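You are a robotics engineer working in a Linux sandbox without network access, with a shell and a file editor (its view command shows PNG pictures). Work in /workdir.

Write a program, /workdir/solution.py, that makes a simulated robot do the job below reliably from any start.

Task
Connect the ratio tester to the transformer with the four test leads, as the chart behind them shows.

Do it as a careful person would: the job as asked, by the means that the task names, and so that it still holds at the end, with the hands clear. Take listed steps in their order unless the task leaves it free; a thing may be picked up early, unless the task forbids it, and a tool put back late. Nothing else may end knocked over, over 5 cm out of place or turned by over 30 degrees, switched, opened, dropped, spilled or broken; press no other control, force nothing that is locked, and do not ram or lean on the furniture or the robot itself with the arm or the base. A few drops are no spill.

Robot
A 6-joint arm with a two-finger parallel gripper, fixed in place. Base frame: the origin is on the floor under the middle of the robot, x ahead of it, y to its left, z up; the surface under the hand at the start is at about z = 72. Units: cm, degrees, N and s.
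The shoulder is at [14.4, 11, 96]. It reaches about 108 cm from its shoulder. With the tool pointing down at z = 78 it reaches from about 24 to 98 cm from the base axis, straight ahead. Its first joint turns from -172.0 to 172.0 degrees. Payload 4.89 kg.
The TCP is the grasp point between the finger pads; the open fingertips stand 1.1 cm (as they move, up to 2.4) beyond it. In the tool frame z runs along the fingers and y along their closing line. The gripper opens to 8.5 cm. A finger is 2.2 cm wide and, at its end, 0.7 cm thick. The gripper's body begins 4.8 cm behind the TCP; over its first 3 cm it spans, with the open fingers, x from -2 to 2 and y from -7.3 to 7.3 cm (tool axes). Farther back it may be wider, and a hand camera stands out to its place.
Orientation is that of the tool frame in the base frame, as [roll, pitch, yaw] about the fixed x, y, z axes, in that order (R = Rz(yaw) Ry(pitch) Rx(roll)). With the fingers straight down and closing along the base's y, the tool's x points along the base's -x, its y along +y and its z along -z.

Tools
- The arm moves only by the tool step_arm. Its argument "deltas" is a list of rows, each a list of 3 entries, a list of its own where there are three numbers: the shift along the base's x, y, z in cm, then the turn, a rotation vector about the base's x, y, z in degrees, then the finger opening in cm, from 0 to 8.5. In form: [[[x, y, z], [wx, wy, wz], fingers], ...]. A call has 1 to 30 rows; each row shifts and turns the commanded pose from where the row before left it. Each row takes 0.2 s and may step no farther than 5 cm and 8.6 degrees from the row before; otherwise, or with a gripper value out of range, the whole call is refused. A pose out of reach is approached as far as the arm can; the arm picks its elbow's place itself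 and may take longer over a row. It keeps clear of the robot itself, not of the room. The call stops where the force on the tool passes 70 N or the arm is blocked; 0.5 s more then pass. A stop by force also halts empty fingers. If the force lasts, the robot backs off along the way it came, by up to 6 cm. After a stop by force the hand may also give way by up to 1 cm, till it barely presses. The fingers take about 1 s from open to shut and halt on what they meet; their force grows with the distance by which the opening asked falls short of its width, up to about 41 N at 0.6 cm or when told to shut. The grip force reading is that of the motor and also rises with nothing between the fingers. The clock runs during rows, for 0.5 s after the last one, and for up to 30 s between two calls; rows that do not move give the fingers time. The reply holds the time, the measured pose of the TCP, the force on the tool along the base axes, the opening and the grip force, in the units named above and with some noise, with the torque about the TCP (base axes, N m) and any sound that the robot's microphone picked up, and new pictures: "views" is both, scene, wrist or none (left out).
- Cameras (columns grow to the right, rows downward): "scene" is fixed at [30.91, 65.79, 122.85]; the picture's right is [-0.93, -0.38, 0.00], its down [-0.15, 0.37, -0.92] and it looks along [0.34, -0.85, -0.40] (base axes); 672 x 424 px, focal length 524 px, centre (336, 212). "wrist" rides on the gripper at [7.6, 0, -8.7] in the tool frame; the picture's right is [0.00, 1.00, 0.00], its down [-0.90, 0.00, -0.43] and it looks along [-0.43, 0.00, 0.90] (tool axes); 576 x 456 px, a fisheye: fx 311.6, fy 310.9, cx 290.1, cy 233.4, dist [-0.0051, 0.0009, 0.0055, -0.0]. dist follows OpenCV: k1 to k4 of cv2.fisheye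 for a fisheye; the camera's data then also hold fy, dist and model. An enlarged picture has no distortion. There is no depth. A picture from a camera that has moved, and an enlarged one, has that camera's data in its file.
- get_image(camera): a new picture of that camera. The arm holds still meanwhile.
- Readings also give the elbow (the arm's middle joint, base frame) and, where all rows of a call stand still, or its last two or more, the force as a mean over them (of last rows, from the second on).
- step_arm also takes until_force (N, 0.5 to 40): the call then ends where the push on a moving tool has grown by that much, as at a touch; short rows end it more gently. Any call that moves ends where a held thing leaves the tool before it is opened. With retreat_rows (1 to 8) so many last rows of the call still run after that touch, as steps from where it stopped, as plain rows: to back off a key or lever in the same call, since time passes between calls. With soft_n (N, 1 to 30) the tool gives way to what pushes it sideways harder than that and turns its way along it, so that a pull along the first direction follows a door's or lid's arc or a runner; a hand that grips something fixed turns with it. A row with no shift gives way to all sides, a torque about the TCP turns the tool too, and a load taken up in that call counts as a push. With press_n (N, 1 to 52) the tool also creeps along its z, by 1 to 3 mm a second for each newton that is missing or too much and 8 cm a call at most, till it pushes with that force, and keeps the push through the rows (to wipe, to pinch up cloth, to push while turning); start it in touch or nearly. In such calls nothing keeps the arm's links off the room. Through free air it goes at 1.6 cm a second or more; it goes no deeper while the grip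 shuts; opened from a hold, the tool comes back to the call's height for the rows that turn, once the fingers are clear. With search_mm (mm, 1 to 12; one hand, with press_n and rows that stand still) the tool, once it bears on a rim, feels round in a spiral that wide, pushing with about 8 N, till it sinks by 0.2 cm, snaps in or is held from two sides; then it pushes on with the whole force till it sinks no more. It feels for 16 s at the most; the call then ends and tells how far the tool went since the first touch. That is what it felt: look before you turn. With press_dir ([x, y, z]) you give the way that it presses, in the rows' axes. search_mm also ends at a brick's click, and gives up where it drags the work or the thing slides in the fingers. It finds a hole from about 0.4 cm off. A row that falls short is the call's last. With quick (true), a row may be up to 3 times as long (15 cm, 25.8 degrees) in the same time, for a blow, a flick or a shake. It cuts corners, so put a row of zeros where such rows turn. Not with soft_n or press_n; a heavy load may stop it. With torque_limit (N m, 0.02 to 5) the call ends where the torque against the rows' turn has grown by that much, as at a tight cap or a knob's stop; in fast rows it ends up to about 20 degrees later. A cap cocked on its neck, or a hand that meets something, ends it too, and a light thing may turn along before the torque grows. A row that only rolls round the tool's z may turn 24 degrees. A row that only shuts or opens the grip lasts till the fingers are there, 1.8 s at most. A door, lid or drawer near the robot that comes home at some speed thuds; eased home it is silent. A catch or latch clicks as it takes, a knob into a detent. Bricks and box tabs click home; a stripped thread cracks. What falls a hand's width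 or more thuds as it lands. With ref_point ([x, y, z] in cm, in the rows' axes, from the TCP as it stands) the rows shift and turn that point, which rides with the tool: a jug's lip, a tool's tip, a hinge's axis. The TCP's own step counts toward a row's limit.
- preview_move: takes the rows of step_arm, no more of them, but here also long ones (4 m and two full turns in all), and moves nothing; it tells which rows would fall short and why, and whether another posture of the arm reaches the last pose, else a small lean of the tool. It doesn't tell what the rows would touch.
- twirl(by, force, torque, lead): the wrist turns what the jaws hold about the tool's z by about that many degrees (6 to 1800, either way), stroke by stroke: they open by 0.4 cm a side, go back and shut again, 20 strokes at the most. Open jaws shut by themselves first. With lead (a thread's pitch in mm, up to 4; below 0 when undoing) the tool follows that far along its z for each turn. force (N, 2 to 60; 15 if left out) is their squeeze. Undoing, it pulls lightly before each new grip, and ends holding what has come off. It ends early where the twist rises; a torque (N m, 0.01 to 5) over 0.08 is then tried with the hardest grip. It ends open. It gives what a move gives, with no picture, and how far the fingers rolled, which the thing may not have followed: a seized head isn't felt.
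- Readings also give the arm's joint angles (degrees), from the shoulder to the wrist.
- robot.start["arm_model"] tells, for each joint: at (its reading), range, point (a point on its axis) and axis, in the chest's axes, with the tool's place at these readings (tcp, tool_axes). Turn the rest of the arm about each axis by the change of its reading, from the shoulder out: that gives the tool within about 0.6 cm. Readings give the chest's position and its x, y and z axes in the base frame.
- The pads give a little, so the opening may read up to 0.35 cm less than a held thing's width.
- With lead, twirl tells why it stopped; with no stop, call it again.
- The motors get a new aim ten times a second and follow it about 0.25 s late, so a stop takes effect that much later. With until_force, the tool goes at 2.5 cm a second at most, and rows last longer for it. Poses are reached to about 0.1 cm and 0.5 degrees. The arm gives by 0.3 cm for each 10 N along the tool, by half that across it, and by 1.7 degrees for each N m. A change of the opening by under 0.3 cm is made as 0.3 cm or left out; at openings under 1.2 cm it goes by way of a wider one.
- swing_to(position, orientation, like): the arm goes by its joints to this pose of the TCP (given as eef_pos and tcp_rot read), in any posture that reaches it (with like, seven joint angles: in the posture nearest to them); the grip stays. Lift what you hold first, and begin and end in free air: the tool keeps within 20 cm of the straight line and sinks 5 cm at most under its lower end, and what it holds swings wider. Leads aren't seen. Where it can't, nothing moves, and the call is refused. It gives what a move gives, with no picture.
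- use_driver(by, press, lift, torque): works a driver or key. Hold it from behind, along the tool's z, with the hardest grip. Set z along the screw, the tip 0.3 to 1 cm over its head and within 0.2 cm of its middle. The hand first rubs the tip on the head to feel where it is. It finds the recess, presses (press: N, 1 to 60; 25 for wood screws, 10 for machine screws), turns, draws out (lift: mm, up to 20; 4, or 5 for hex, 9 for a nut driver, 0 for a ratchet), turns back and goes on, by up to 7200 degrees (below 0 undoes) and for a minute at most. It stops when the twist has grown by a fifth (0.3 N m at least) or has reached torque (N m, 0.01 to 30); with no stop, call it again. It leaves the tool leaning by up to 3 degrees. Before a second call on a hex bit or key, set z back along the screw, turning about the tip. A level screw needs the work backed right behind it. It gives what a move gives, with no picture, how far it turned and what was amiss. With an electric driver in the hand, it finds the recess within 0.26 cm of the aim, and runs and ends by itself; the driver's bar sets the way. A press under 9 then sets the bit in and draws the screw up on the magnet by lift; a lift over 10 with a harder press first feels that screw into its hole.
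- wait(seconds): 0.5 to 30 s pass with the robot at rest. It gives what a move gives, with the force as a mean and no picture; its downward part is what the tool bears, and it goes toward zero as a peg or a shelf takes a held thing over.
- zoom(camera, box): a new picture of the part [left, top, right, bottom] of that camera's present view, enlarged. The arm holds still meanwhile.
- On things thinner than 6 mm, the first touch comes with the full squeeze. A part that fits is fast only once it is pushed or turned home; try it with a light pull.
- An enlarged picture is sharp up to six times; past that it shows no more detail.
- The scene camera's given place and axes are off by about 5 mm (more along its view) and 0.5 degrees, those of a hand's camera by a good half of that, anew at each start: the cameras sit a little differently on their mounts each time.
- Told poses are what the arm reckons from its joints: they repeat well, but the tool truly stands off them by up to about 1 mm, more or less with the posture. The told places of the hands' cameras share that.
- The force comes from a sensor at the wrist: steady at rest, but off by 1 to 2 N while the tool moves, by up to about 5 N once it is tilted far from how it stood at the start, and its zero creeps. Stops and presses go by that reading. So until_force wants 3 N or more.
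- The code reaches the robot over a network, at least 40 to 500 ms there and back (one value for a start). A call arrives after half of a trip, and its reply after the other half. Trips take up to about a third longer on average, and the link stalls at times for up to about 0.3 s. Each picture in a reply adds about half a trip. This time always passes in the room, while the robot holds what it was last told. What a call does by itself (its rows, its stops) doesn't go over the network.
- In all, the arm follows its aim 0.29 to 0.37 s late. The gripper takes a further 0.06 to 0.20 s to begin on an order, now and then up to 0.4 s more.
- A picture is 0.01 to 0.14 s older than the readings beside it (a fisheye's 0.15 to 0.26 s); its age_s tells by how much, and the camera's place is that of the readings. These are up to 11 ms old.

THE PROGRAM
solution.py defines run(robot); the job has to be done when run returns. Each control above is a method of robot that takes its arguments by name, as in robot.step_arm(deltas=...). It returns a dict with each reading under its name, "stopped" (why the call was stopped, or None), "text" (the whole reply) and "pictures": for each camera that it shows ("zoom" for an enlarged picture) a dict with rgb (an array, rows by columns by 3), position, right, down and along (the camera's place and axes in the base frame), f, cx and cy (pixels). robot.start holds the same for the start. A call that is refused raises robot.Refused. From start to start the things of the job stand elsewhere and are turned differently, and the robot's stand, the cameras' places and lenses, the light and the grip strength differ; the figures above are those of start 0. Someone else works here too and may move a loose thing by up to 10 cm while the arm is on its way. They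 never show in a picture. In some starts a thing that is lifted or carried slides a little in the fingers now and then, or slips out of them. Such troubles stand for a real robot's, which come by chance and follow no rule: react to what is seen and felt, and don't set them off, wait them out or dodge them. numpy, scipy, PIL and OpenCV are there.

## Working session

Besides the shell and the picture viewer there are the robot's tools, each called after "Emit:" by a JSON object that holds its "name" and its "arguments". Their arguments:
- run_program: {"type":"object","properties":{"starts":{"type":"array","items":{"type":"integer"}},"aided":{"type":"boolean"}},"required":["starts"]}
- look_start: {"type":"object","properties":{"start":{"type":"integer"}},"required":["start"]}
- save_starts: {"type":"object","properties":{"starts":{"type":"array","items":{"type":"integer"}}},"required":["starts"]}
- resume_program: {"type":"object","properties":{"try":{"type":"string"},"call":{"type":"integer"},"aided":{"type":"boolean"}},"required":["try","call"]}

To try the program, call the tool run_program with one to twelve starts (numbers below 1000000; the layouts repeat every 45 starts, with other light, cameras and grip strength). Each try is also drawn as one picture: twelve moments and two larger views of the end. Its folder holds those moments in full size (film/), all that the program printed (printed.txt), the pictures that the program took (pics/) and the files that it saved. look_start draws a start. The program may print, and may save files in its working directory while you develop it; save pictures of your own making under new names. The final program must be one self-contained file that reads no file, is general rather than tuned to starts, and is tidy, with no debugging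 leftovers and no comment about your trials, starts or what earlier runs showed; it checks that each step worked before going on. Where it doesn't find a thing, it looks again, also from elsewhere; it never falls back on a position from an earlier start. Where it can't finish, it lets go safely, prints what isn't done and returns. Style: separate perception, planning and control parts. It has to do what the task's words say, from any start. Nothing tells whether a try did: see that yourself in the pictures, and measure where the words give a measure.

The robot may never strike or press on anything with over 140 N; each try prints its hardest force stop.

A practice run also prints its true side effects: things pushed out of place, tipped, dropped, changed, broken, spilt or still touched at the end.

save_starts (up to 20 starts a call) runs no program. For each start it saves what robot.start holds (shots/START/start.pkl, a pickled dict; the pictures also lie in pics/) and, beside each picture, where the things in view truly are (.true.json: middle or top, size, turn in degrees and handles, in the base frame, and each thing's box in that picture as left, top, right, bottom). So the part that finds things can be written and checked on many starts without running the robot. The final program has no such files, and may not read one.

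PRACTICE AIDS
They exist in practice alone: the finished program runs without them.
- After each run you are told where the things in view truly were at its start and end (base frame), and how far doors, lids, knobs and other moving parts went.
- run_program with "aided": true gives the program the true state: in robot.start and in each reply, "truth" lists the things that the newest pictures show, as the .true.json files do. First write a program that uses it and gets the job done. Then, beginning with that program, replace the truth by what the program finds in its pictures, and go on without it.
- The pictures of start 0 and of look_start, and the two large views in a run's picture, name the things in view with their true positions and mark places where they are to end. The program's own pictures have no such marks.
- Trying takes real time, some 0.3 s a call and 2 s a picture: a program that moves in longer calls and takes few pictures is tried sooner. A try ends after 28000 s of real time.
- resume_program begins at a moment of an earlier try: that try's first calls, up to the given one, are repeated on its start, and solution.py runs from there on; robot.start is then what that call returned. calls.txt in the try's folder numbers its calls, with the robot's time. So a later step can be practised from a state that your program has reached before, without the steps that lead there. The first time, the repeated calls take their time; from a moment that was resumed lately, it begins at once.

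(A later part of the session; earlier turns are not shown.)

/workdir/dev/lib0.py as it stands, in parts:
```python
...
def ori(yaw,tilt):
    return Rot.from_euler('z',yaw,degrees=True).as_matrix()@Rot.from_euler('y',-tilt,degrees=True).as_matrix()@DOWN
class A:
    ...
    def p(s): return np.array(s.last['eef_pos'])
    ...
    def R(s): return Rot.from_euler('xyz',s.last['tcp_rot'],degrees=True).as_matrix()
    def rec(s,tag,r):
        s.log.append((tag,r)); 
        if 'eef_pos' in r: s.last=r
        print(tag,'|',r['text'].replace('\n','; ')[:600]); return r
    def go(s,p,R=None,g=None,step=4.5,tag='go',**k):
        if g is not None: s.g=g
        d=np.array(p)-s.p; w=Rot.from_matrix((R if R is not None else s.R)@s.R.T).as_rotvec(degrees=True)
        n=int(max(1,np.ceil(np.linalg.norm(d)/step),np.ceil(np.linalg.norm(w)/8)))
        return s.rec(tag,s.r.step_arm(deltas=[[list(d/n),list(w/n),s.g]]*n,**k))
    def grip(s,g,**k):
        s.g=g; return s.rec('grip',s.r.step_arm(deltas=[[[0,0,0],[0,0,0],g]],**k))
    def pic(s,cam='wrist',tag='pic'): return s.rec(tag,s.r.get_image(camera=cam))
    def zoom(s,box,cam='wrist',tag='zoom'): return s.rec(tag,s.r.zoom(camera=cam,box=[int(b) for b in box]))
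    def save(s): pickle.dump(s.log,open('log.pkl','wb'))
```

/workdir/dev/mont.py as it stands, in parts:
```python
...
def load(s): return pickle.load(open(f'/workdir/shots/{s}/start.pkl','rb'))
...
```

Emit:
{"name": "run_program", "arguments": {"starts": [0], "aided": true}}

```text
start 0: the program ran to its end; ended at 20 s after 18 calls; force stops 0; side effects: none; picture: runs/005_start0/film.png
truly, at the start (base frame, cm): red test lead middle [58.7, 15.7, 72.2]; red plug middle [70.6, 18.3, 72.6], turned -105.0 degrees; red plug middle [67.8, 7.5, 72.6], turned -105.0 degrees; black test lead middle [51.5, -7.0, 72.2]; black plug middle [62.8, -2.4, 72.6], turned -94.0 degrees; black plug middle [61.9, -13.6, 72.6], turned -94.0 degrees; yellow test lead middle [51.0, -22.5, 72.2]; yellow plug middle [62.3, -17.6, 72.6], turned -94.0 degrees; yellow plug middle [61.4, -28.8, 72.6], turned -94.0 degrees; blue test lead middle [47.4, -42.5, 72.2]; blue plug middle [58.9, -38.4, 72.6], turned -98.0 degrees; blue plug middle [57.4, -49.5, 72.6], turned -98.0 degrees
truly, at the end (base frame, cm): red test lead middle [58.7, 15.7, 72.2]; red plug middle [70.6, 18.3, 72.6], turned -105.0 degrees; red plug middle [67.8, 7.5, 72.6], turned -105.0 degrees; black test lead middle [51.5, -7.0, 72.2]; black plug middle [62.8, -2.4, 72.6], turned -94.0 degrees; black plug middle [61.9, -13.6, 72.6], turned -94.0 degrees; yellow test lead middle [51.0, -22.5, 72.2]; yellow plug middle [62.3, -17.6, 72.6], turned -94.0 degrees; yellow plug middle [61.4, -28.8, 72.6], turned -94.0 degrees; blue test lead middle [47.4, -42.5, 72.2]; blue plug middle [58.9, -38.4, 72.6], turned -98.0 degrees; blue plug middle [57.4, -49.5, 72.6], turned -98.0 degrees
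7, -30.07, 83.93]; tcp_rot: [180.0, 25.1, 180.0]; contact_force: [-0.1, 1.0, 0.3]; wrist_torque: [-0.1, 0.03, -0.06]; width: 8.51; finger_force: 0.1; joint angles: [-47.5, 27.2, 0.0, 114.9, 159.7, 71.8, -44.7]; elbow: [19.71, -13.9, 133.8]; joints allow a turn about the tool's z of: [220.0, -130.0]; chest position: [-0.0, -0.0, 96.0]; chest axes: [[1.0, -0.0001, 0.0], [0.0001, 1.0, -0.0001], [0.0, 0.0001, 1.0]]
pic | taken
zoom | 2.60 times; it has an f, cx and cy of its own
go | clock: 10.3; eef_pos: [62.29, -17.48, 77.97]; tcp_rot: [-180.0, 20.4, 176.2]; contact_force: [0.3, 0.7, 0.7]; wrist_torque: [-0.05, 0.08, -0.02]; width: 8.51; finger_force: 0.1; joint angles: [-34.8, 30.7, 0.0, 122.4, 170.7, 79.6, -29.4]; elbow: [24.21, -11.79, 132.59]; joints allow a turn about the tool's z of: [200.0, -140.0]; chest position: [-0.0, 0.01, 96.0]; chest axes: [[1.0, 0.0001, 0.0], [-0.0001, 1.0, -0.0001], [0.0, 0.0001, 1.0]]
pic | taken
zoom | 4.56 times; it has an f, cx and cy of its own
pic | taken
zoom | 2.36 times; it has an f, cx and cy of its own
grip | clock: 15.2; eef_pos: [62.3, -17.56, 78.0]; tcp_rot: [180.0, 20.2, 176.2]; contact_force: [-0.3, 0.6, 0.7]; mean force: [-0.04, 0.67, 0.61]; wrist_torque: [-0.07, 0.01, -0.03]; width: 3.0; finger_force: 0.2; joint angles: [-34.8, 30.6, 0.0, 122.2, 170.3, 79.7, -29.5]; elbow: [24.21, -11.79, 132.59]; joints allow a turn about the tool's z of: [200.0, -140.0]; chest position: [-0.0, -0.0, 96.0]; chest axes: [[1.0, 0.0, 0.0], [0.0, 1.0, 0.0], [0.0, 0.0, 1.0]]
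pic | taken
grip | clock: 17.3; eef_pos: [62.3, -17.56, 78.0]; tcp_rot: [180.0, 20.2, 176.2]; contact_force: [-0.2, 0.5, 1.0]; mean force: [-0.28, 0.68, 0.9]; wrist_torque: [-0.05, 0.04, -0.02]; width: 1.29; finger_force: 0.1; joint angles: [-34.8, 30.6, 0.0, 122.2, 170.3, 79.7, -29.5]; elbow: [24.21, -11.79, 132.59]; joints allow a turn about the tool's z of: [200.0, -140.0]; chest position: [-0.0, -0.0, 96.0]; chest axes: [[1.0, 0.0, 0.0], [0.0, 1.0, 0.0], [0.0, 0.0, 1.0]]
pic | taken
grip | clock: 19.6; eef_pos: [62.3, -17.56, 78.0]; tcp_rot: [180.0, 20.2, 176.2]; contact_force: [-0.2, 0.8, 1.1]; mean force: [-0.28, 0.69, 0.91]; wrist_torque: [-0.1, 0.03, -0.03]; width: 0.0; finger_force: 32.8; joint angles: [-34.8, 30.6, 0.0, 122.2, 170.3, 79.7, -29.5]; elbow: [24.21, -11.79, 132.59]; joints allow a turn about the tool's z of: [200.0, -140.0]; chest position: [-0.0, -0.0, 96.0]; chest axes: [[1.0, 0.0, 0.0], [0.0, 1.0, 0.0], [0.0, 0.0, 1.0]]
pic | taken
```

```bash
cd /workdir; ls runs/005_start0 runs/005_start0/pics; head -c 2500 runs/005_start0/printed.txt; cat runs/005_start0/pics/*zoom*.json | head -c 900; cat > dev/tile.py <<'E'
import sys,cv2,numpy as np
def tile(ims,cols,h=None):
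    if h: ims=[cv2.resize(i,(int(round(i.shape[1]*h/i.shape[0])),h),interpolation=cv2.INTER_AREA if h<i.shape[0] else cv2.INTER_CUBIC) for i in ims]
    H=max(i.shape[0] for i in ims); W=max(i.shape[1] for i in ims)
    rows=(len(ims)+cols-1)//cols
    o=np.zeros((rows*H,cols*W,3),np.uint8)
    for k,i in enumerate(ims): o[k//cols*H:k//cols*H+i.shape[0],k%cols*W:k%cols*W+i.shape[1]]=i
    return o
if __name__=='__main__':
    out,cols,h=sys.argv[1],int(sys.argv[2]),int(sys.argv[3])
    ims=[]
    for f in sys.argv[4:]:
        i=cv2.imread(f); cv2.putText(i,f.split('/')[-1][:-4],(3,16),0,0.55,(0,255,255),2); ims.append(i)
    cv2.imwrite(out,tile(ims,cols,h or None))
E
python3 dev/tile.py dev/out/a.png 3 0 $(ls runs/005_start0/pics/*.png | grep -v 000_)
```

```text
runs/005_start0:
calls.txt
film
film.png
log.pkl
pics
printed.txt
solution.py

runs/005_start0/pics:
000_scene.json
000_scene.png
000_wrist.json
000_wrist.png
002_wrist.json
002_wrist.png
003_zoom.json
003_zoom.png
004_scene.json
004_scene.png
006_wrist.json
006_wrist.png
007_zoom.json
007_zoom.png
010_wrist.json
010_wrist.png
011_zoom.json
011_zoom.png
012_scene.json
012_scene.png
013_zoom.json
013_zoom.png
015_wrist.json
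015_wrist.png
018_wrist.json
018_wrist.png
020_wrist.json
020_wrist.png
go | clock: 2.2; eef_pos: [61.99, -2.96, 84.06]; tcp_rot: [-179.9, 24.8, 179.9]; contact_force: [-0.1, 0.2, 0.3]; wrist_torque: [0.0, 0.01, 0.0]; width: 8.51; finger_force: 0.0; joint angles: [-20.6, 20.5, 0.0, 129.1, 173.0, 81.7, -18.7]; elbow: [20.2, -4.61, 135.79]; joints allow a turn about the tool's z of: [190.0, -150.0]; chest position: [0.01, -0.0, 96.0]; chest axes: [[1.0, 0.0, -0.0001], [0.0, 1.0, 0.0], [0.0001, 0.0, 1.0]]
pic | taken
zoom | 2.60 times; it has an f, cx and cy of its own
pic | taken
go | clock: 7.0; eef_pos: [61.97, -30.07, 83.93]; tcp_rot: [180.0, 25.1, 180.0]; contact_force: [-0.1, 1.0, 0.3]; wrist_torque: [-0.1, 0.03, -0.06]; width: 8.51; finger_force: 0.1; joint angles: [-47.5, 27.2, 0.0, 114.9, 159.7, 71.8, -44.7]; elbow: [19.71, -13.9, 133.8]; joints allow a turn about the tool's z of: [220.0, -130.0]; chest position: [-0.0, -0.0, 96.0]; chest axes: [[1.0, -0.0001, 0.0], [0.0001, 1.0, -0.0001], [0.0, 0.0001, 1.0]]
pic | taken
zoom | 2.60 times; it has an f, cx and cy of its own
go | clock: 10.3; eef_pos: [62.29, -17.48, 77.97]; tcp_rot: [-180.0, 20.4, 176.2]; contact_force: [0.3, 0.7, 0.7]; wrist_torque: [-0.05, 0.08, -0.02]; width: 8.51; finger_force: 0.1; joint angles: [-34.8, 30.7, 0.0, 122.4, 170.7, 79.6, -29.4]; elbow: [24.21, -11.79, 132.59]; joints allow a turn about the tool's z of: [200.0, -140.0]; chest position: [-0.0, 0.01, 96.0]; chest axes: [[1.0, 0.0001, 0.0], [-0.0001, 1.0, -0.0001], [0.0, 0.0001, 1.0]]
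pic | taken
zoom | 4.56 times; it has an f, cx and cy of its own
pic | taken
zoom | 2.36 times; it has an f, cx and cy of its own
grip | clock: 15.2; eef_pos: [62.3, -17.56, 78.0]; tcp_rot: [180.0, 20.2, 176.2]; contact_force: [-0.3, 0.6, 0.7]; mean force: [-0.04, 0.67, 0.61]; wrist_torque: [-0.07, 0.01, -0.03]; width: 3.0; finger_force: 0.2; joint angles: [-34.8, 30.6, 0.0, 122.2, 170.3, 79.7, -29.5]; elbow: [24.21, -11.79, 132.59]; joints allow a turn about the tool's z of: [200.0, -140.0]; chest position: [-0.0, -0.0, 96.0]; chest axes: [[1.0, 0.0, 0.0], [0.0, 1.0, 0.0], [0.0, 0.0, 1.0]]
pic | taken
grip | clock: 17.3; eef_pos: [62.3, -17.56, 78.0]; tcp_rot: [180.0, 20.2, 176.2]; contact_force: [-0.2, 0.5, 1.0]; mean force: [-0.28, 0.68, 0.9]; wrist_torque: [-0.05, 0.04, -0.02]; width: 1.29; finger_force: 0.1; joint angles: [-34.8, 30.6, 0.0, 122.2, 170.3, 79.7, -29.5]; elbow: [24.21, -11.79, 132.59]; joints allow a turn about the tool's z of: [200.0, -140.0]; chest position: [-0.0, -0.0, 96.0]; chest axes: {"position": [51.35, -2.92, 88.71], "right": [0.0015, 1.0, -0.0005], "down": [0.6368, -0.0005, 0.7711], "along": [0.7711, -0.0015, -0.6368], "f": 808.8, "cx": 288.2, "cy": 444.5, "age_s": 0.183}{"position": [51.27, -30.04, 88.55], "right": [-0.0005, 1.0, -0.0032], "down": [0.6345, 0.0028, 0.773], "along": [0.773, -0.0017, -0.6345], "f": 808.8, "cx": 288.2, "cy": 444.5, "age_s": 0.197}{"position": [52.03, -16.9, 83.49], "right": [0.0643, 0.998, 0.0013], "down": [0.6939, -0.0456, 0.7186], "along": [0.7172, -0.0453, -0.6954], "f": 1419.9, "cx": 288.5, "cy": 498.1, "age_s": 0.199}{"position": [30.91, 65.79, 122.85], "right": [-0.9264, -0.3765, 0.0], "down": [-0.1519, 0.3738, -0.915], "along": [0.3445, -0.8477, -0.4035], "f": 1235.2, "cx": 232.4, "cy": 216.7, "age_s": 0.087}
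```

View /workdir/dev/out/a.png

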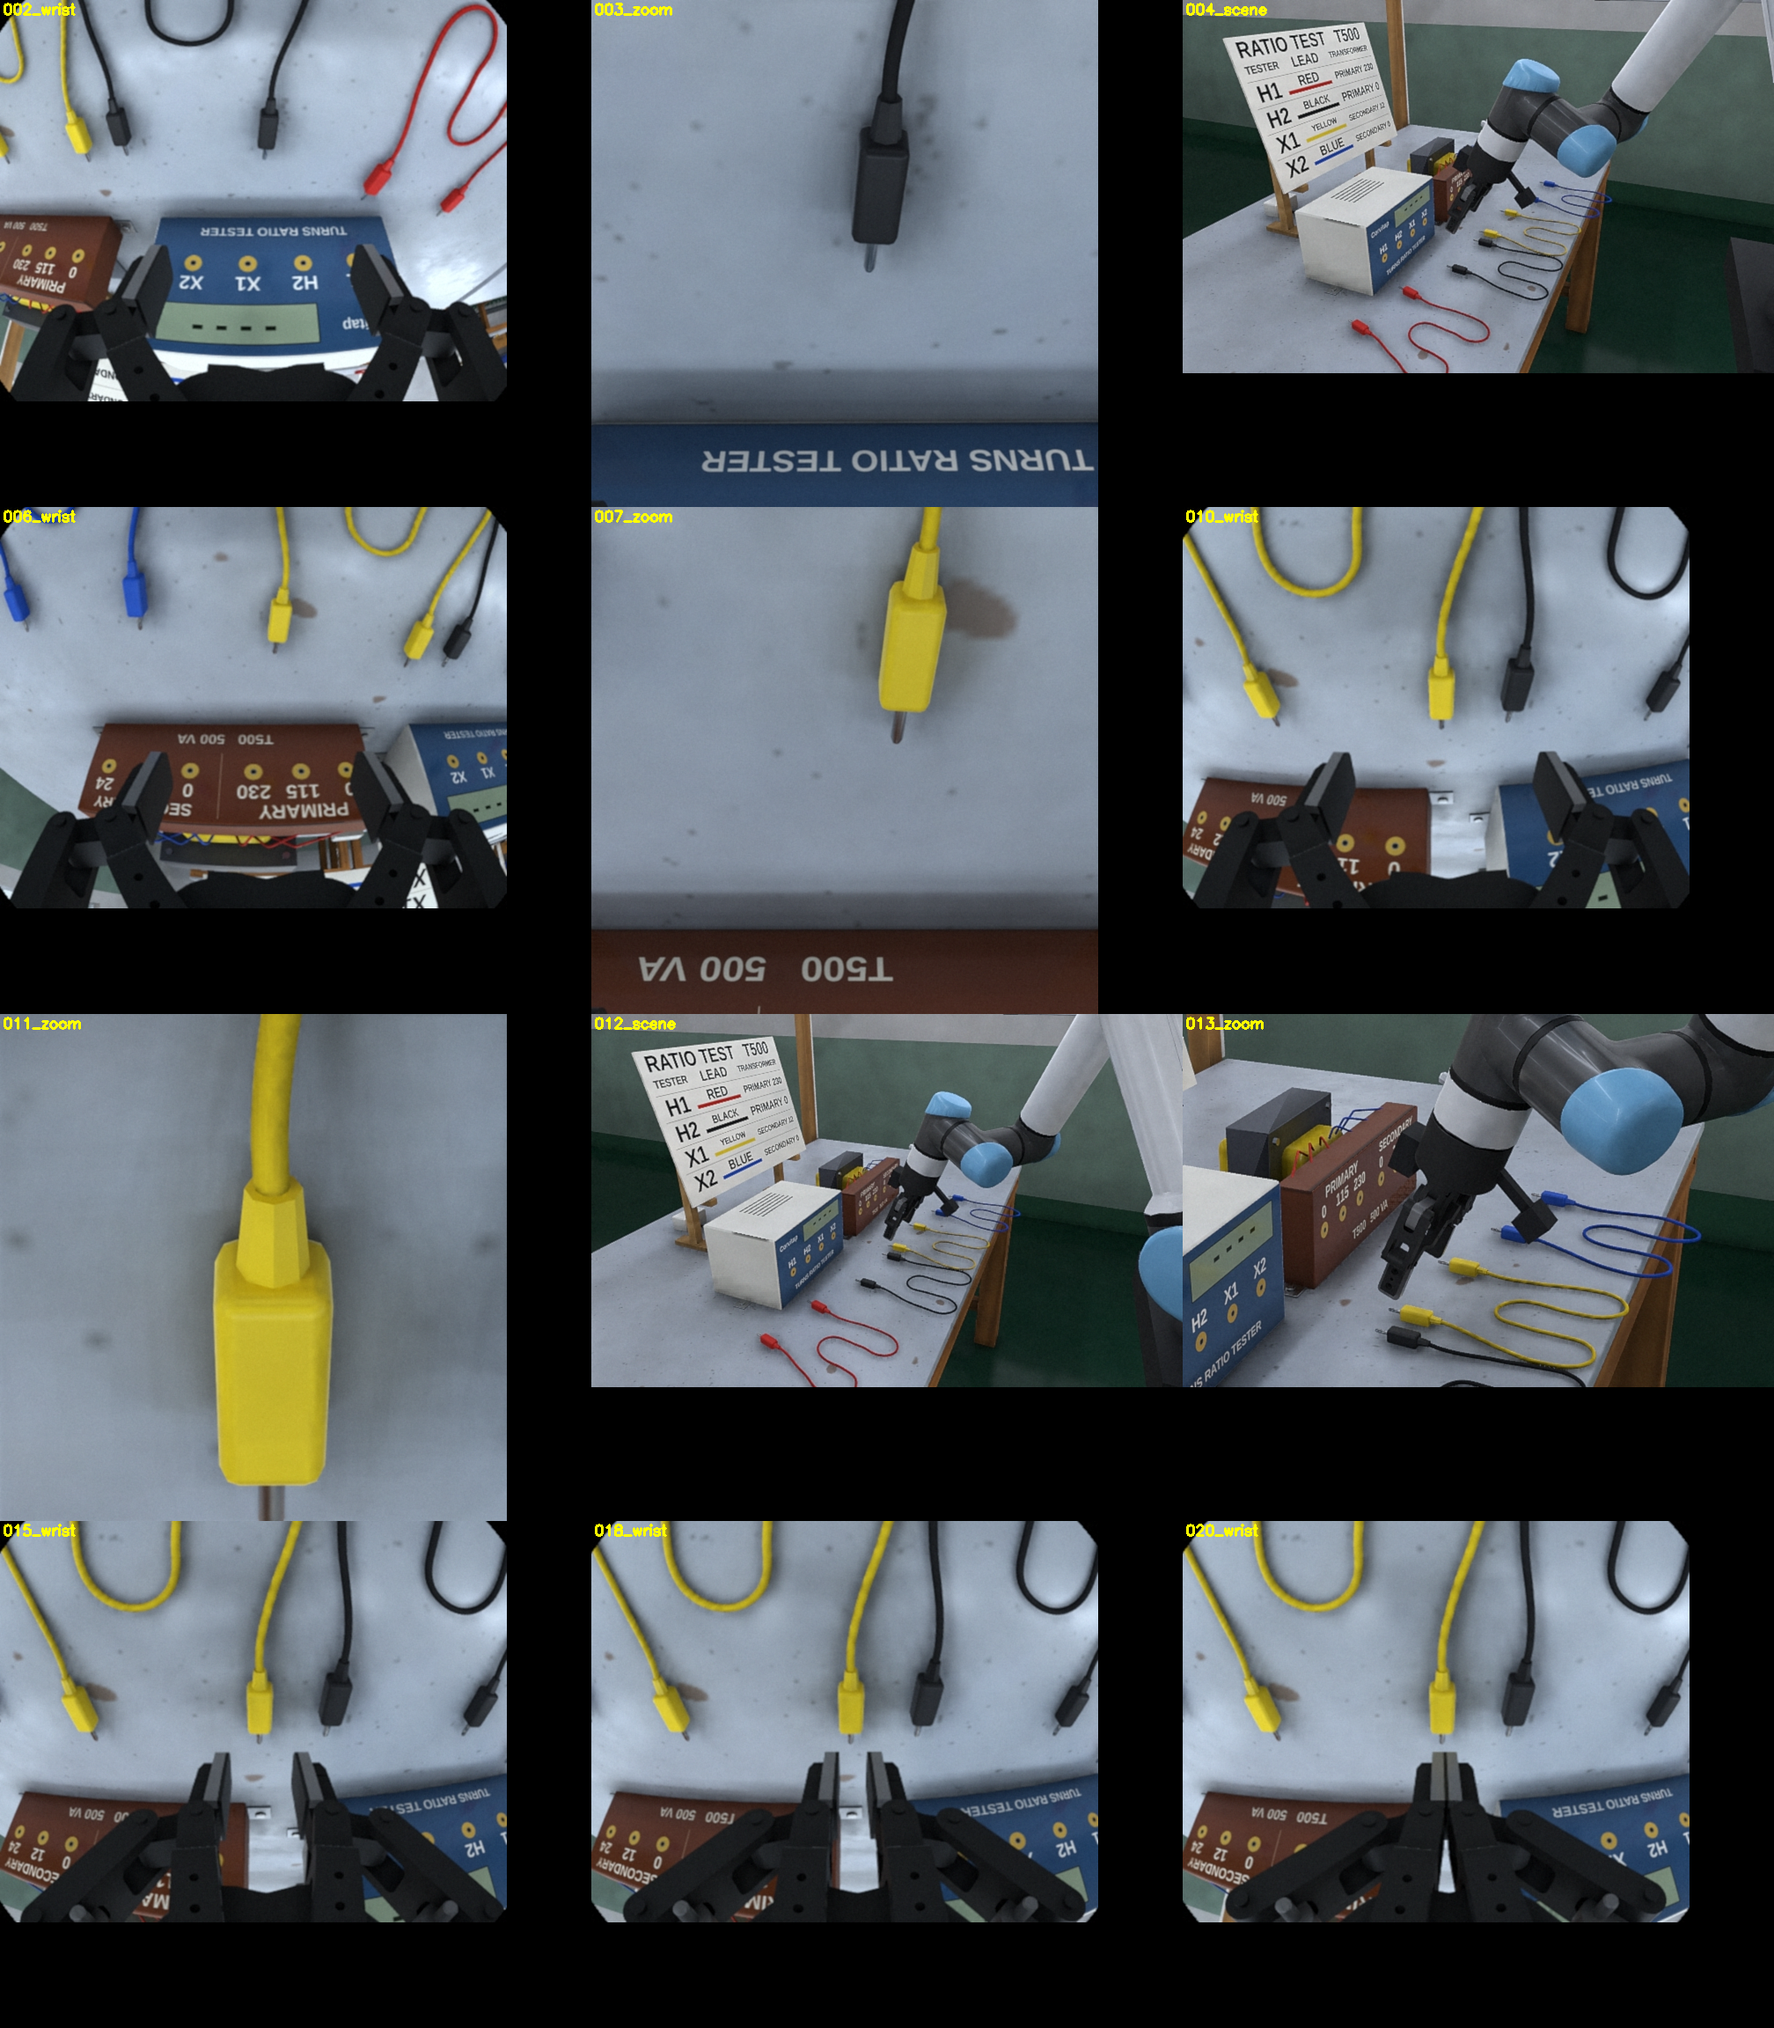

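```bash
cd /workdir; cat > dev/cam0.py <<'E'
import numpy as np,cv2,pickle,json
class Cam:
    def __init__(s,p):
        s.c=np.array(p['position'],float); M=np.array([p['right'],p['down'],p['along']],float)
        u,_,v=np.linalg.svd(M); s.M=u@v
        s.fx=p['f']; s.fy=p.get('fy',p['f']); s.cx=p['cx']; s.cy=p['cy']; s.k=p.get('dist') if p.get('model')=='fisheye' else None
        s.rgb=p.get('rgb')
    def proj(s,P):
        q=(np.asarray(P,float)-s.c)@s.M.T
        if s.k is None: x,y=q[...,0]/q[...,2],q[...,1]/q[...,2]
        else:
            r=np.hypot(q[...,0],q[...,1])+1e-12; t=np.arctan2(r,q[...,2]); k=s.k
            td=t*(1+k[0]*t**2+k[1]*t**4+k[2]*t**6+k[3]*t**8); x,y=q[...,0]/r*td,q[...,1]/r*td
        return np.stack([s.fx*x+s.cx,s.fy*y+s.cy],-1)
    def ray(s,uv):
        uv=np.asarray(uv,float); x=(uv[...,0]-s.cx)/s.fx; y=(uv[...,1]-s.cy)/s.fy
        if s.k is None: d=np.stack([x,y,np.ones_like(x)],-1)
        else:
            td=np.hypot(x,y)+1e-12; t=td.copy(); k=s.k
            for _ in range(8): t=td/(1+k[0]*t**2+k[1]*t**4+k[2]*t**6+k[3]*t**8)
            d=np.stack([x/td*np.sin(t),y/td*np.sin(t),np.cos(t)],-1)
        d=d/np.linalg.norm(d,axis=-1,keepdims=True)
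        return d@s.M
    def hit(s,uv,axis,val):
        d=s.ray(uv); return s.c+d*((val-s.c[axis])/d[...,axis])[...,None]
def rect(cam,o,a,b,na,nb,res):
    A,B=np.meshgrid(np.arange(int(na/res))*res,np.arange(int(nb/res))*res)
    P=np.array(o)+A[...,None]*np.array(a)+B[...,None]*np.array(b)
    uv=cam.proj(P).astype(np.float32)
    return cv2.remap(cam.rgb,uv[...,0],uv[...,1],cv2.INTER_CUBIC)
E
cat > dev/e1.py <<'E'
import sys; sys.path.insert(0,'dev')
from cam0 import *
log=pickle.load(open('runs/005_start0/log.pkl','rb'))
pics=[(t,list(r['pictures'].items())[0]) for t,r in log if r.get('pictures')]
print([ (t,k,p['rgb'].shape) for t,(k,p) in pics])
print(log[1][1].keys())
C=[Cam(p) for t,(k,p) in pics]
c=C[0]
for uv in [(185,247),(430,247),(300,247)]: print(c.hit(np.array(uv),2,72))
for uv in [(219,298),(281,299),(344,298)]: print(c.hit(np.array(uv),0,c.hit(np.array([300,247]),2,72)[0]))
c=C[3]
print(c.hit(np.array([270,246]),2,72))
z=C[6]
for nm,uv,h in [('front top',(309,535),73.3),('rear top',(309,335),73.3),('rear bottom',(309,257),72.0),('sleeve end',(309,190),72.65),]: print(nm,z.hit(np.array(uv),2,h))
z=C[4]
for nm,uv,h in [('front top',(355,231),73.3),('rear top',(370,115),73.3),('pin',(346,268),72.65),('sleeve end',(381,45),72.65)]: print(nm,z.hit(np.array(uv),2,h))
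x0=C[0].hit(np.array([300,247]),2,72)[0]
x1=C[3].hit(np.array([270,246]),2,72)[0]
a=rect(C[0],[x0,15,90],[0,-1,0],[0,0,-1],30,20,0.05); b=rect(C[3],[x1,-15,90],[0,-1,0],[0,0,-1],30,20,0.05)
cv2.imwrite('dev/out/a.png',np.hstack([a,b])[:,:,::-1])
E
python3 dev/e1.py
```

```text
[('pic', 'wrist', (456, 576, 3)), ('zoom', 'zoom', (576, 576, 3)), ('pic', 'scene', (424, 672, 3)), ('pic', 'wrist', (456, 576, 3)), ('zoom', 'zoom', (576, 576, 3)), ('pic', 'wrist', (456, 576, 3)), ('zoom', 'zoom', (576, 576, 3)), ('pic', 'scene', (424, 672, 3)), ('zoom', 'zoom', (424, 672, 3)), ('pic', 'wrist', (456, 576, 3)), ('pic', 'wrist', (456, 576, 3)), ('pic', 'wrist', (456, 576, 3))]
dict_keys(['stopped', 'text', 'taken', 'truth', 'pictures'])
[ 73.56808091 -12.72369348  72.        ]
[73.65081046 10.45831647 72.        ]
[73.49375984 -2.0846164  72.        ]
[73.49375984 -8.71684765 77.21825209]
[73.49375984 -3.68605528 77.20667573]
[73.49375984  1.36824337 77.17434232]
[ 73.19057067 -31.85573259  72.        ]
front top [ 63.11510654 -17.38304419  73.3       ]
rear top [ 60.39247314 -17.23601797  73.3       ]
rear bottom [ 60.46811929 -17.22535927  72.        ]
sleeve end [ 59.25675511 -17.16731567  72.65      ]
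front top [ 62.27774954 -28.58217819  73.3       ]
rear top [ 59.53073816 -28.46107155  73.3       ]
pin [ 63.82715077 -28.67077542  72.65      ]
sleeve end [ 58.4567909  -28.29324537  72.65      ]
```

View /workdir/dev/out/a.png

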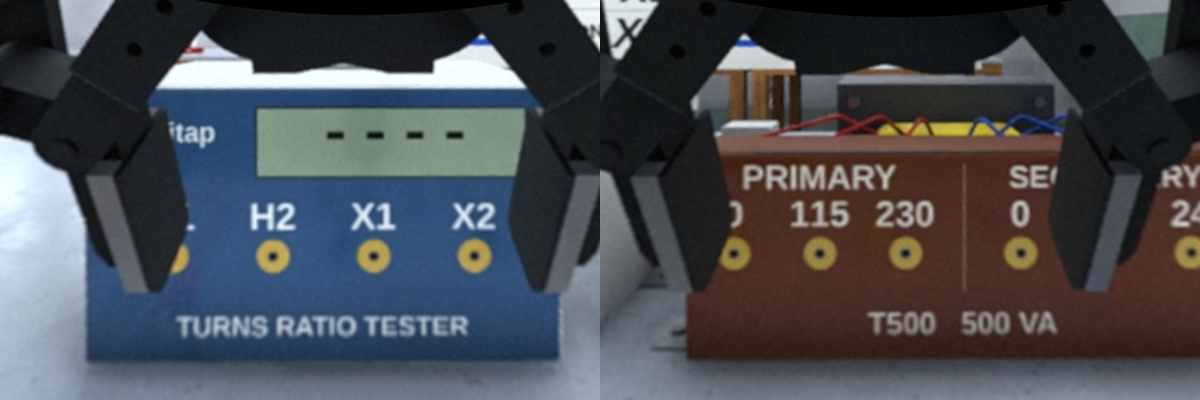

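```bash
cd /workdir; cat dev/lib0.py dev/cam0.py > solution.py; sed -i "s/print(tag,'|',r\['text'\].replace('\\\\n','; ')\[:600\])/print(tag,'|',' '.join(l for l in r['text'].split('\\\\n') if not l.startswith(('joint','elbow','chest')))[:600])/" solution.py dev/lib0.py; grep -n "print" solution.py; cat >> solution.py <<'E'
def zoom_at(a,P,half,cam='wrist'):
    p=a.pic(cam)['pictures'][cam]; uv=Cam(p).proj(P)
    return a.zoom([uv[0]-half,uv[1]-half,uv[0]+half,uv[1]+half],cam)
def run(robot):
    a=A(robot)
    H2=[73.5,1.3,77.2]
    a.go([66,1.3,80],ori(0,25)); zoom_at(a,H2,48)
    a.go([64,-3,80],ori(35,25)); zoom_at(a,H2,48)
    a.go([66,1.3,88],ori(0,5)); zoom_at(a,H2,48)
    a.go([66,-26,80],ori(0,25)); zoom_at(a,[73.2,-26,77.2],48)
    # grasp black left
    c=np.array([62.8,-2.4,72.65]); yaw=-4; u=np.array([np.cos(np.radians(yaw)),np.sin(np.radians(yaw)),0])
    front=c+1.2*u; T=front-2.3*u; T[2]=72+2.63+0.15
    a.go(T+[0,0,5],ori(yaw,20),g=3.0)
    a.go(T+[0,0,1]); a.go(T,until_force=5); zoom_at(a,c,60); zoom_at(a,c,40,'scene')
    a.grip(0); zoom_at(a,c,60); zoom_at(a,c,40,'scene')
    a.go(T+[0,0,4.55],ori(0,20)); zoom_at(a,c+[0,0,4.55],60); zoom_at(a,c+[0,0,4.55],40,'scene')
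    a.go([73.5-3.8-1.5,1.1,T[2]+4.55]); zoom_at(a,[71,1.1,77.2],70); zoom_at(a,[71,1.1,77.2],40,'scene')
    a.save()
E
```

```text
16:        print(tag,'|',' '.join(l for l in r['text'].split('\n') if not l.startswith(('joint','elbow','chest')))[:600]); return r
```

Emit:
{"name": "run_program", "arguments": {"starts": [0], "aided": true}}

```text
start 0: the program ran to its end; ended at 35 s after 34 calls; force stops 0; side effects: rt black lead a is still touched; picture: runs/006_start0/film.png
truly, at the start (base frame, cm): red test lead middle [58.7, 15.7, 72.2]; red plug middle [70.6, 18.3, 72.6], turned -105.0 degrees; red plug middle [67.8, 7.5, 72.6], turned -105.0 degrees; black test lead middle [51.5, -7.0, 72.2]; black plug middle [62.8, -2.4, 72.6], turned -94.0 degrees; black plug middle [61.9, -13.6, 72.6], turned -94.0 degrees; yellow test lead middle [51.0, -22.5, 72.2]; yellow plug middle [62.3, -17.6, 72.6], turned -94.0 degrees; yellow plug middle [61.4, -28.8, 72.6], turned -94.0 degrees; blue test lead middle [47.4, -42.5, 72.2]; blue plug middle [58.9, -38.4, 72.6], turned -98.0 degrees; blue plug middle [57.4, -49.5, 72.6], turned -98.0 degrees
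truly, at the end (base frame, cm): red test lead middle [58.7, 15.7, 72.2]; red plug middle [70.6, 18.3, 72.6], turned -105.0 degrees; red plug middle [67.8, 7.5, 72.6], turned -105.0 degrees; black test lead middle [54.4, -6.0, 73.0]; black plug middle [69.3, 1.1, 77.2], turned -90.0 degrees; black plug middle [61.9, -13.6, 72.6], turned -94.0 degrees; yellow test lead middle [51.0, -22.5, 72.2]; yellow plug middle [62.3, -17.6, 72.6], turned -94.0 degrees; yellow plug middle [61.4, -28.8, 72.6], turned -94.0 degrees; blue test lead middle [47.4, -42.5, 72.2]; blue plug middle [58.9, -38.4, 72.6], turned -98.0 degrees; blue plug middle [57.4, -49.5, 72.6], turned -98.0 degrees
p_rot: [180.0, 24.9, 179.8] contact_force: [-0.2, 1.1, 0.5] wrist_torque: [-0.13, 0.0, -0.06] width: 8.51 finger_force: 0.0
pic | taken
zoom | 5.33 times; it has an f, cx and cy of its own
go | clock: 5.8 eef_pos: [64.11, -3.01, 79.98] tcp_rot: [179.8, 25.2, -144.6] contact_force: [-0.5, 0.9, 0.9] wrist_torque: [-0.14, 0.0, -0.06] width: 8.51 finger_force: 0.1
pic | taken
zoom | 5.05 times; it has an f, cx and cy of its own
go | clock: 9.5 eef_pos: [65.97, 1.29, 88.03] tcp_rot: [-179.8, 4.8, 179.9] contact_force: [0.1, 0.0, 0.0] wrist_torque: [0.01, 0.0, -0.02] width: 8.51 finger_force: 0.1
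pic | taken
zoom | 5.70 times; it has an f, cx and cy of its own
go | clock: 13.3 eef_pos: [66.02, -26.05, 79.9] tcp_rot: [179.8, 24.9, 179.9] contact_force: [-0.3, 2.1, 0.8] wrist_torque: [-0.27, 0.03, -0.14] width: 8.51 finger_force: 0.1
pic | taken
zoom | 5.34 times; it has an f, cx and cy of its own
go | clock: 16.9 eef_pos: [61.65, -2.28, 79.8] tcp_rot: [-179.5, 20.3, 176.2] contact_force: [0.4, 0.4, 1.1] wrist_torque: [-0.03, 0.11, -0.02] width: 3.0 finger_force: 0.0
go | clock: 18.1 eef_pos: [61.68, -2.31, 75.76] tcp_rot: [-179.7, 20.2, 176.2] contact_force: [0.4, 1.1, 1.5] wrist_torque: [-0.14, 0.15, -0.04] width: 3.0 finger_force: 0.0
go | clock: 19.5 eef_pos: [61.68, -2.3, 74.84] tcp_rot: [-179.7, 20.2, 176.2] contact_force: [0.3, 0.4, 0.9] wrist_torque: [-0.04, 0.09, -0.03] width: 3.0 finger_force: 0.0
pic | taken
zoom | 4.52 times; it has an f, cx and cy of its own
pic | taken
zoom | 5.30 times; it has an f, cx and cy of its own
grip | clock: 23.9 eef_pos: [61.68, -2.3, 74.85] tcp_rot: [-179.7, 20.2, 176.2] contact_force: [0.2, 0.6, 1.2] mean force: [0.33, 0.65, 0.93] wrist_torque: [-0.07, 0.1, -0.03] width: 1.33 finger_force: 41.0
pic | taken
zoom | 4.52 times; it has an f, cx and cy of its own
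pic | taken
zoom | 5.30 times; it has an f, cx and cy of its own
go | clock: 28.1 eef_pos: [61.7, -2.31, 79.3] tcp_rot: [179.7, 19.9, 179.9] contact_force: [1.0, 1.1, -0.2] wrist_torque: [-0.13, 0.14, -0.08] width: 1.29 finger_force: 41.4
pic | taken
zoom | 4.50 times; it has an f, cx and cy of its own
pic | taken
zoom | 5.30 times; it has an f, cx and cy of its own
go | clock: 32.4 eef_pos: [68.24, 1.08, 79.35] tcp_rot: [179.8, 19.9, 179.9] contact_force: [-0.5, 0.5, 0.6] wrist_torque: [-0.07, -0.02, -0.03] width: 1.29 finger_force: 41.0
pic | taken
zoom | 3.72 times; it has an f, cx and cy of its own
pic | taken
zoom | 5.30 times; it has an f, cx and cy of its own
```

```bash
cd /workdir; python3 dev/tile.py dev/out/a.png 4 400 $(ls runs/006_start0/pics/*zoom.png)
```

```text
(no output)
```

View /workdir/dev/out/a.png

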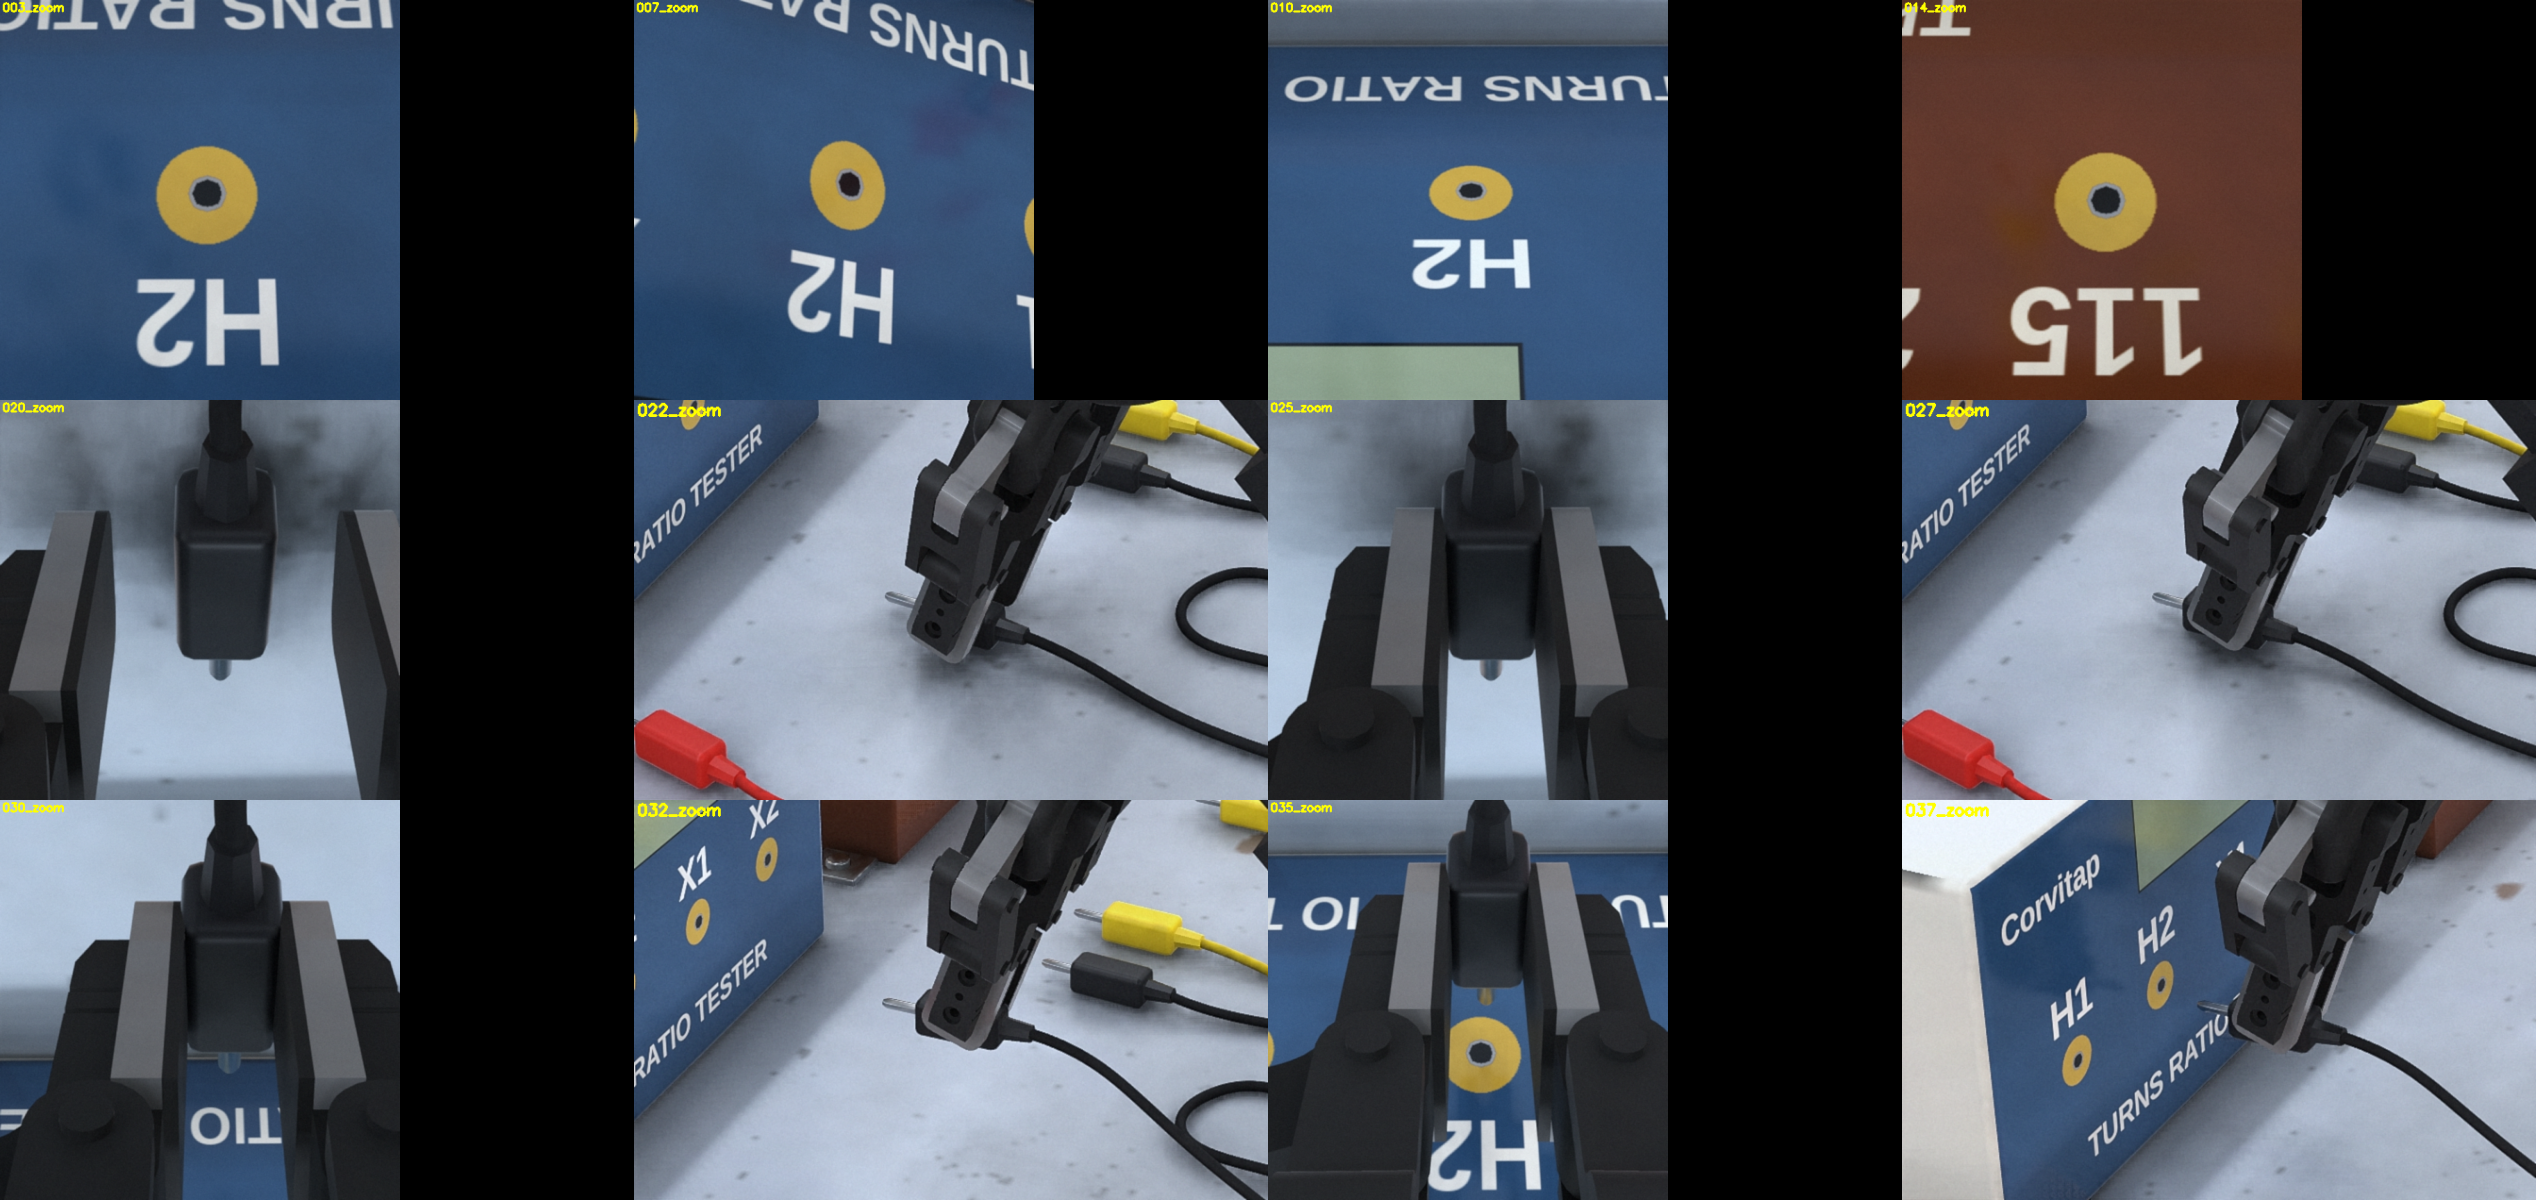

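```bash
cd /workdir; cat > dev/e2.py <<'E'
import sys; sys.path.insert(0,'dev')
from cam0 import *
from scipy.spatial.transform import Rotation as Rot
from scipy.optimize import least_squares
log=pickle.load(open('runs/006_start0/log.pkl','rb'))
def rings(rgb):
    f=cv2.GaussianBlur(rgb.astype(np.float32),(0,0),0.7)
    y=(np.minimum(f[...,0],f[...,1]*1.2)-f[...,2])/(f.max(2)+20)
    m=((y>0.33)&(f[...,1]>0.65*f[...,0])).astype(np.uint8)
    cs,h=cv2.findContours(m,cv2.RETR_CCOMP,cv2.CHAIN_APPROX_NONE); out=[]
    for c,hh in zip(cs,h[0]):
        if hh[3]>=0 or hh[2]<0 or len(c)<20: continue
        e=cv2.fitEllipse(c); a=cv2.contourArea(c)
        if abs(a/(np.pi*e[1][0]*e[1][1]/4)-1)>0.05: continue
        out.append((e,c[:,0].astype(float)))
    return out
obs=[]
Rt=None
for t,r in log[:12]:
    if 'eef_pos' in r: R=Rot.from_euler('xyz',r['tcp_rot'],degrees=True).as_matrix(); p=np.array(r['eef_pos'])
    for k,pic in (r.get('pictures') or {}).items():
        c=Cam(pic); print(k,np.round(R.T@(c.c-p),2))
        for e,con in rings(pic['rgb']):
            P=c.hit(con,0,73.5); 
            el=cv2.fitEllipse(P[:,1:].astype(np.float32)); print('   ',np.round(el[0],3),np.round(el[1],3))
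            obs.append((c,k,np.array([73.5,*el[0]])))
ys=np.array([6.3,1.3,-3.7,-8.7,-21.7,-26,-30.3,-36,-40.3,-44.6])
def res(x):
    out=[]
    for c,k,P in obs:
        i=np.argmin(abs(ys-P[1])); d=(P-c.c)@c.M.T; d/=np.linalg.norm(d)
        Q=np.array([x[6+(i>3)],x[9+i],x[8]])
        q=Rot.from_rotvec(x[3:6]).apply((Q-c.c)@c.M.T-x[:3]); n=np.linalg.norm(q)
        out+=list((q/n-d)*n*(1 if k=='zoom' else .4))
    return np.r_[out,x[:3]*.02,x[3:6]*1,(x[9:]-ys)*1e-3]
s=least_squares(res,np.r_[np.zeros(6),73.5,73.5,77.2,ys]); print(np.round(s.x,3),np.degrees(s.x[3:6])); print(np.round(s.fun[:3*len(obs)].reshape(-1,3),3))
E
python3 dev/e2.py; cat runs/006_start0/calls.txt | tail -8
```

```text
wrist [ 7.72 -0.03 -8.68]
    [ 1.31  77.246] [1.456 1.49 ]
    [ 6.355 77.228] [1.444 1.494]
    [-3.724 77.255] [1.456 1.472]
zoom [ 7.71 -0.04 -8.67]
    [ 1.344 77.273] [1.6   1.605]
wrist [ 7.73  0.02 -8.71]
    [ 6.493 77.139] [1.398 1.456]
    [ 1.372 77.149] [1.451 1.455]
    [-8.814 77.169] [1.476 1.498]
zoom [ 7.73  0.03 -8.71]
    [ 1.422 77.191] [1.619 1.625]
wrist [ 7.75 -0.07 -8.69]
    [ 1.277 77.067] [1.354 1.401]
    [-3.793 77.103] [1.307 1.35 ]
zoom [ 7.75 -0.08 -8.69]
    [ 1.315 77.133] [1.587 1.605]
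wrist [ 7.71  0.09 -8.71]
    [-25.97   77.211] [1.731 1.773]
    [-30.314  77.223] [1.744 1.755]
    [-21.614  77.203] [1.727 1.771]
    [-40.427  77.237] [1.723 1.756]
    [-8.428 77.174] [1.34  1.361]
    [-44.731  77.252] [1.707 1.793]
zoom [ 7.7   0.11 -8.72]
    [-25.948  77.249] [1.649 1.655]
[-5.2800e-01  1.8700e-01  9.4000e-02 -1.0000e-03 -5.0000e-03 -0.0000e+00
  7.3433e+01  7.3367e+01  7.7430e+01  5.8550e+00  9.0500e-01 -4.0950e+00
 -9.0600e+00 -2.2124e+01 -2.6386e+01 -3.0668e+01 -3.6000e+01 -4.0560e+01
 -4.4760e+01] [-0.04757204 -0.29954301 -0.02688093]
[[ 0.011  0.004 -0.001]
 [ 0.     0.007 -0.002]
 [-0.005  0.005 -0.003]
 [-0.005 -0.013  0.004]
 [-0.003  0.011 -0.004]
 [ 0.015  0.014 -0.004]
 [-0.001  0.006 -0.002]
 [-0.004 -0.012  0.004]
 [ 0.013  0.013 -0.002]
 [ 0.005  0.007 -0.   ]
 [-0.005 -0.008  0.001]
 [ 0.008  0.007 -0.002]
 [ 0.     0.006 -0.002]
 [ 0.     0.007 -0.002]
 [ 0.     0.009 -0.003]
 [-0.     0.016 -0.005]
 [ 0.     0.007 -0.002]
 [-0.003 -0.015  0.005]]
27 29.3 s zoom
28 30.0 s get_image
29 30.8 s zoom
30 32.4 s step_arm
31 32.9 s get_image
32 33.6 s zoom
33 34.3 s get_image
34 35.0 s zoom
```

```bash
cd /workdir; cat dev/lib0.py dev/cam0.py > base0.py; cat >> base0.py <<'E'
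def zoom_at(a,P,half,cam='wrist'):
    p=a.r.get_image(camera=cam)['pictures'][cam]; uv=Cam(p).proj(P)
    return a.zoom([uv[0]-half,uv[1]-half,uv[0]+half,uv[1]+half],cam)
def tru(r,near):
    L=[t for t in r.get('truth',[]) if 'plug' in t['name']] if isinstance(r.get('truth'),list) else r.get('truth')
    print('   TRUTH',[(t['name'],t['centre'],t['yaw'],t['tilt']) for t in L if np.linalg.norm(np.array(t['centre'])-near)<6])
E
cp base0.py solution.py; cat >> solution.py <<'E'
def run(robot):
    a=A.__new__(A); a.r=robot; a.log=[]; a.g=0; a.rec('w',robot.wait(seconds=0.5))
    def row(d,n=1,**k): return a.rec('row',robot.step_arm(deltas=[[d,[0,0,0],a.g]]*n,**k))
    row([1.0,0,0])
    for i in range(12):
        r=row([0.2,0,0]); 
        if abs(r['contact_force'][0])>45: break
        if i in (2,5,8): zoom_at(a,a.p+[3,0,-2],60); r=zoom_at(a,a.p+[2,0,-2],35,'scene'); tru(r,a.p)
    zoom_at(a,a.p+[3,0,-2],60); r=zoom_at(a,a.p+[2,0,-2],35,'scene'); tru(r,a.p)
    a.grip(2.5); row([-1,0,2],2); r=zoom_at(a,[71,1,77],35,'scene'); tru(r,a.p)
    a.save()
E
```

```text
(no output)
```

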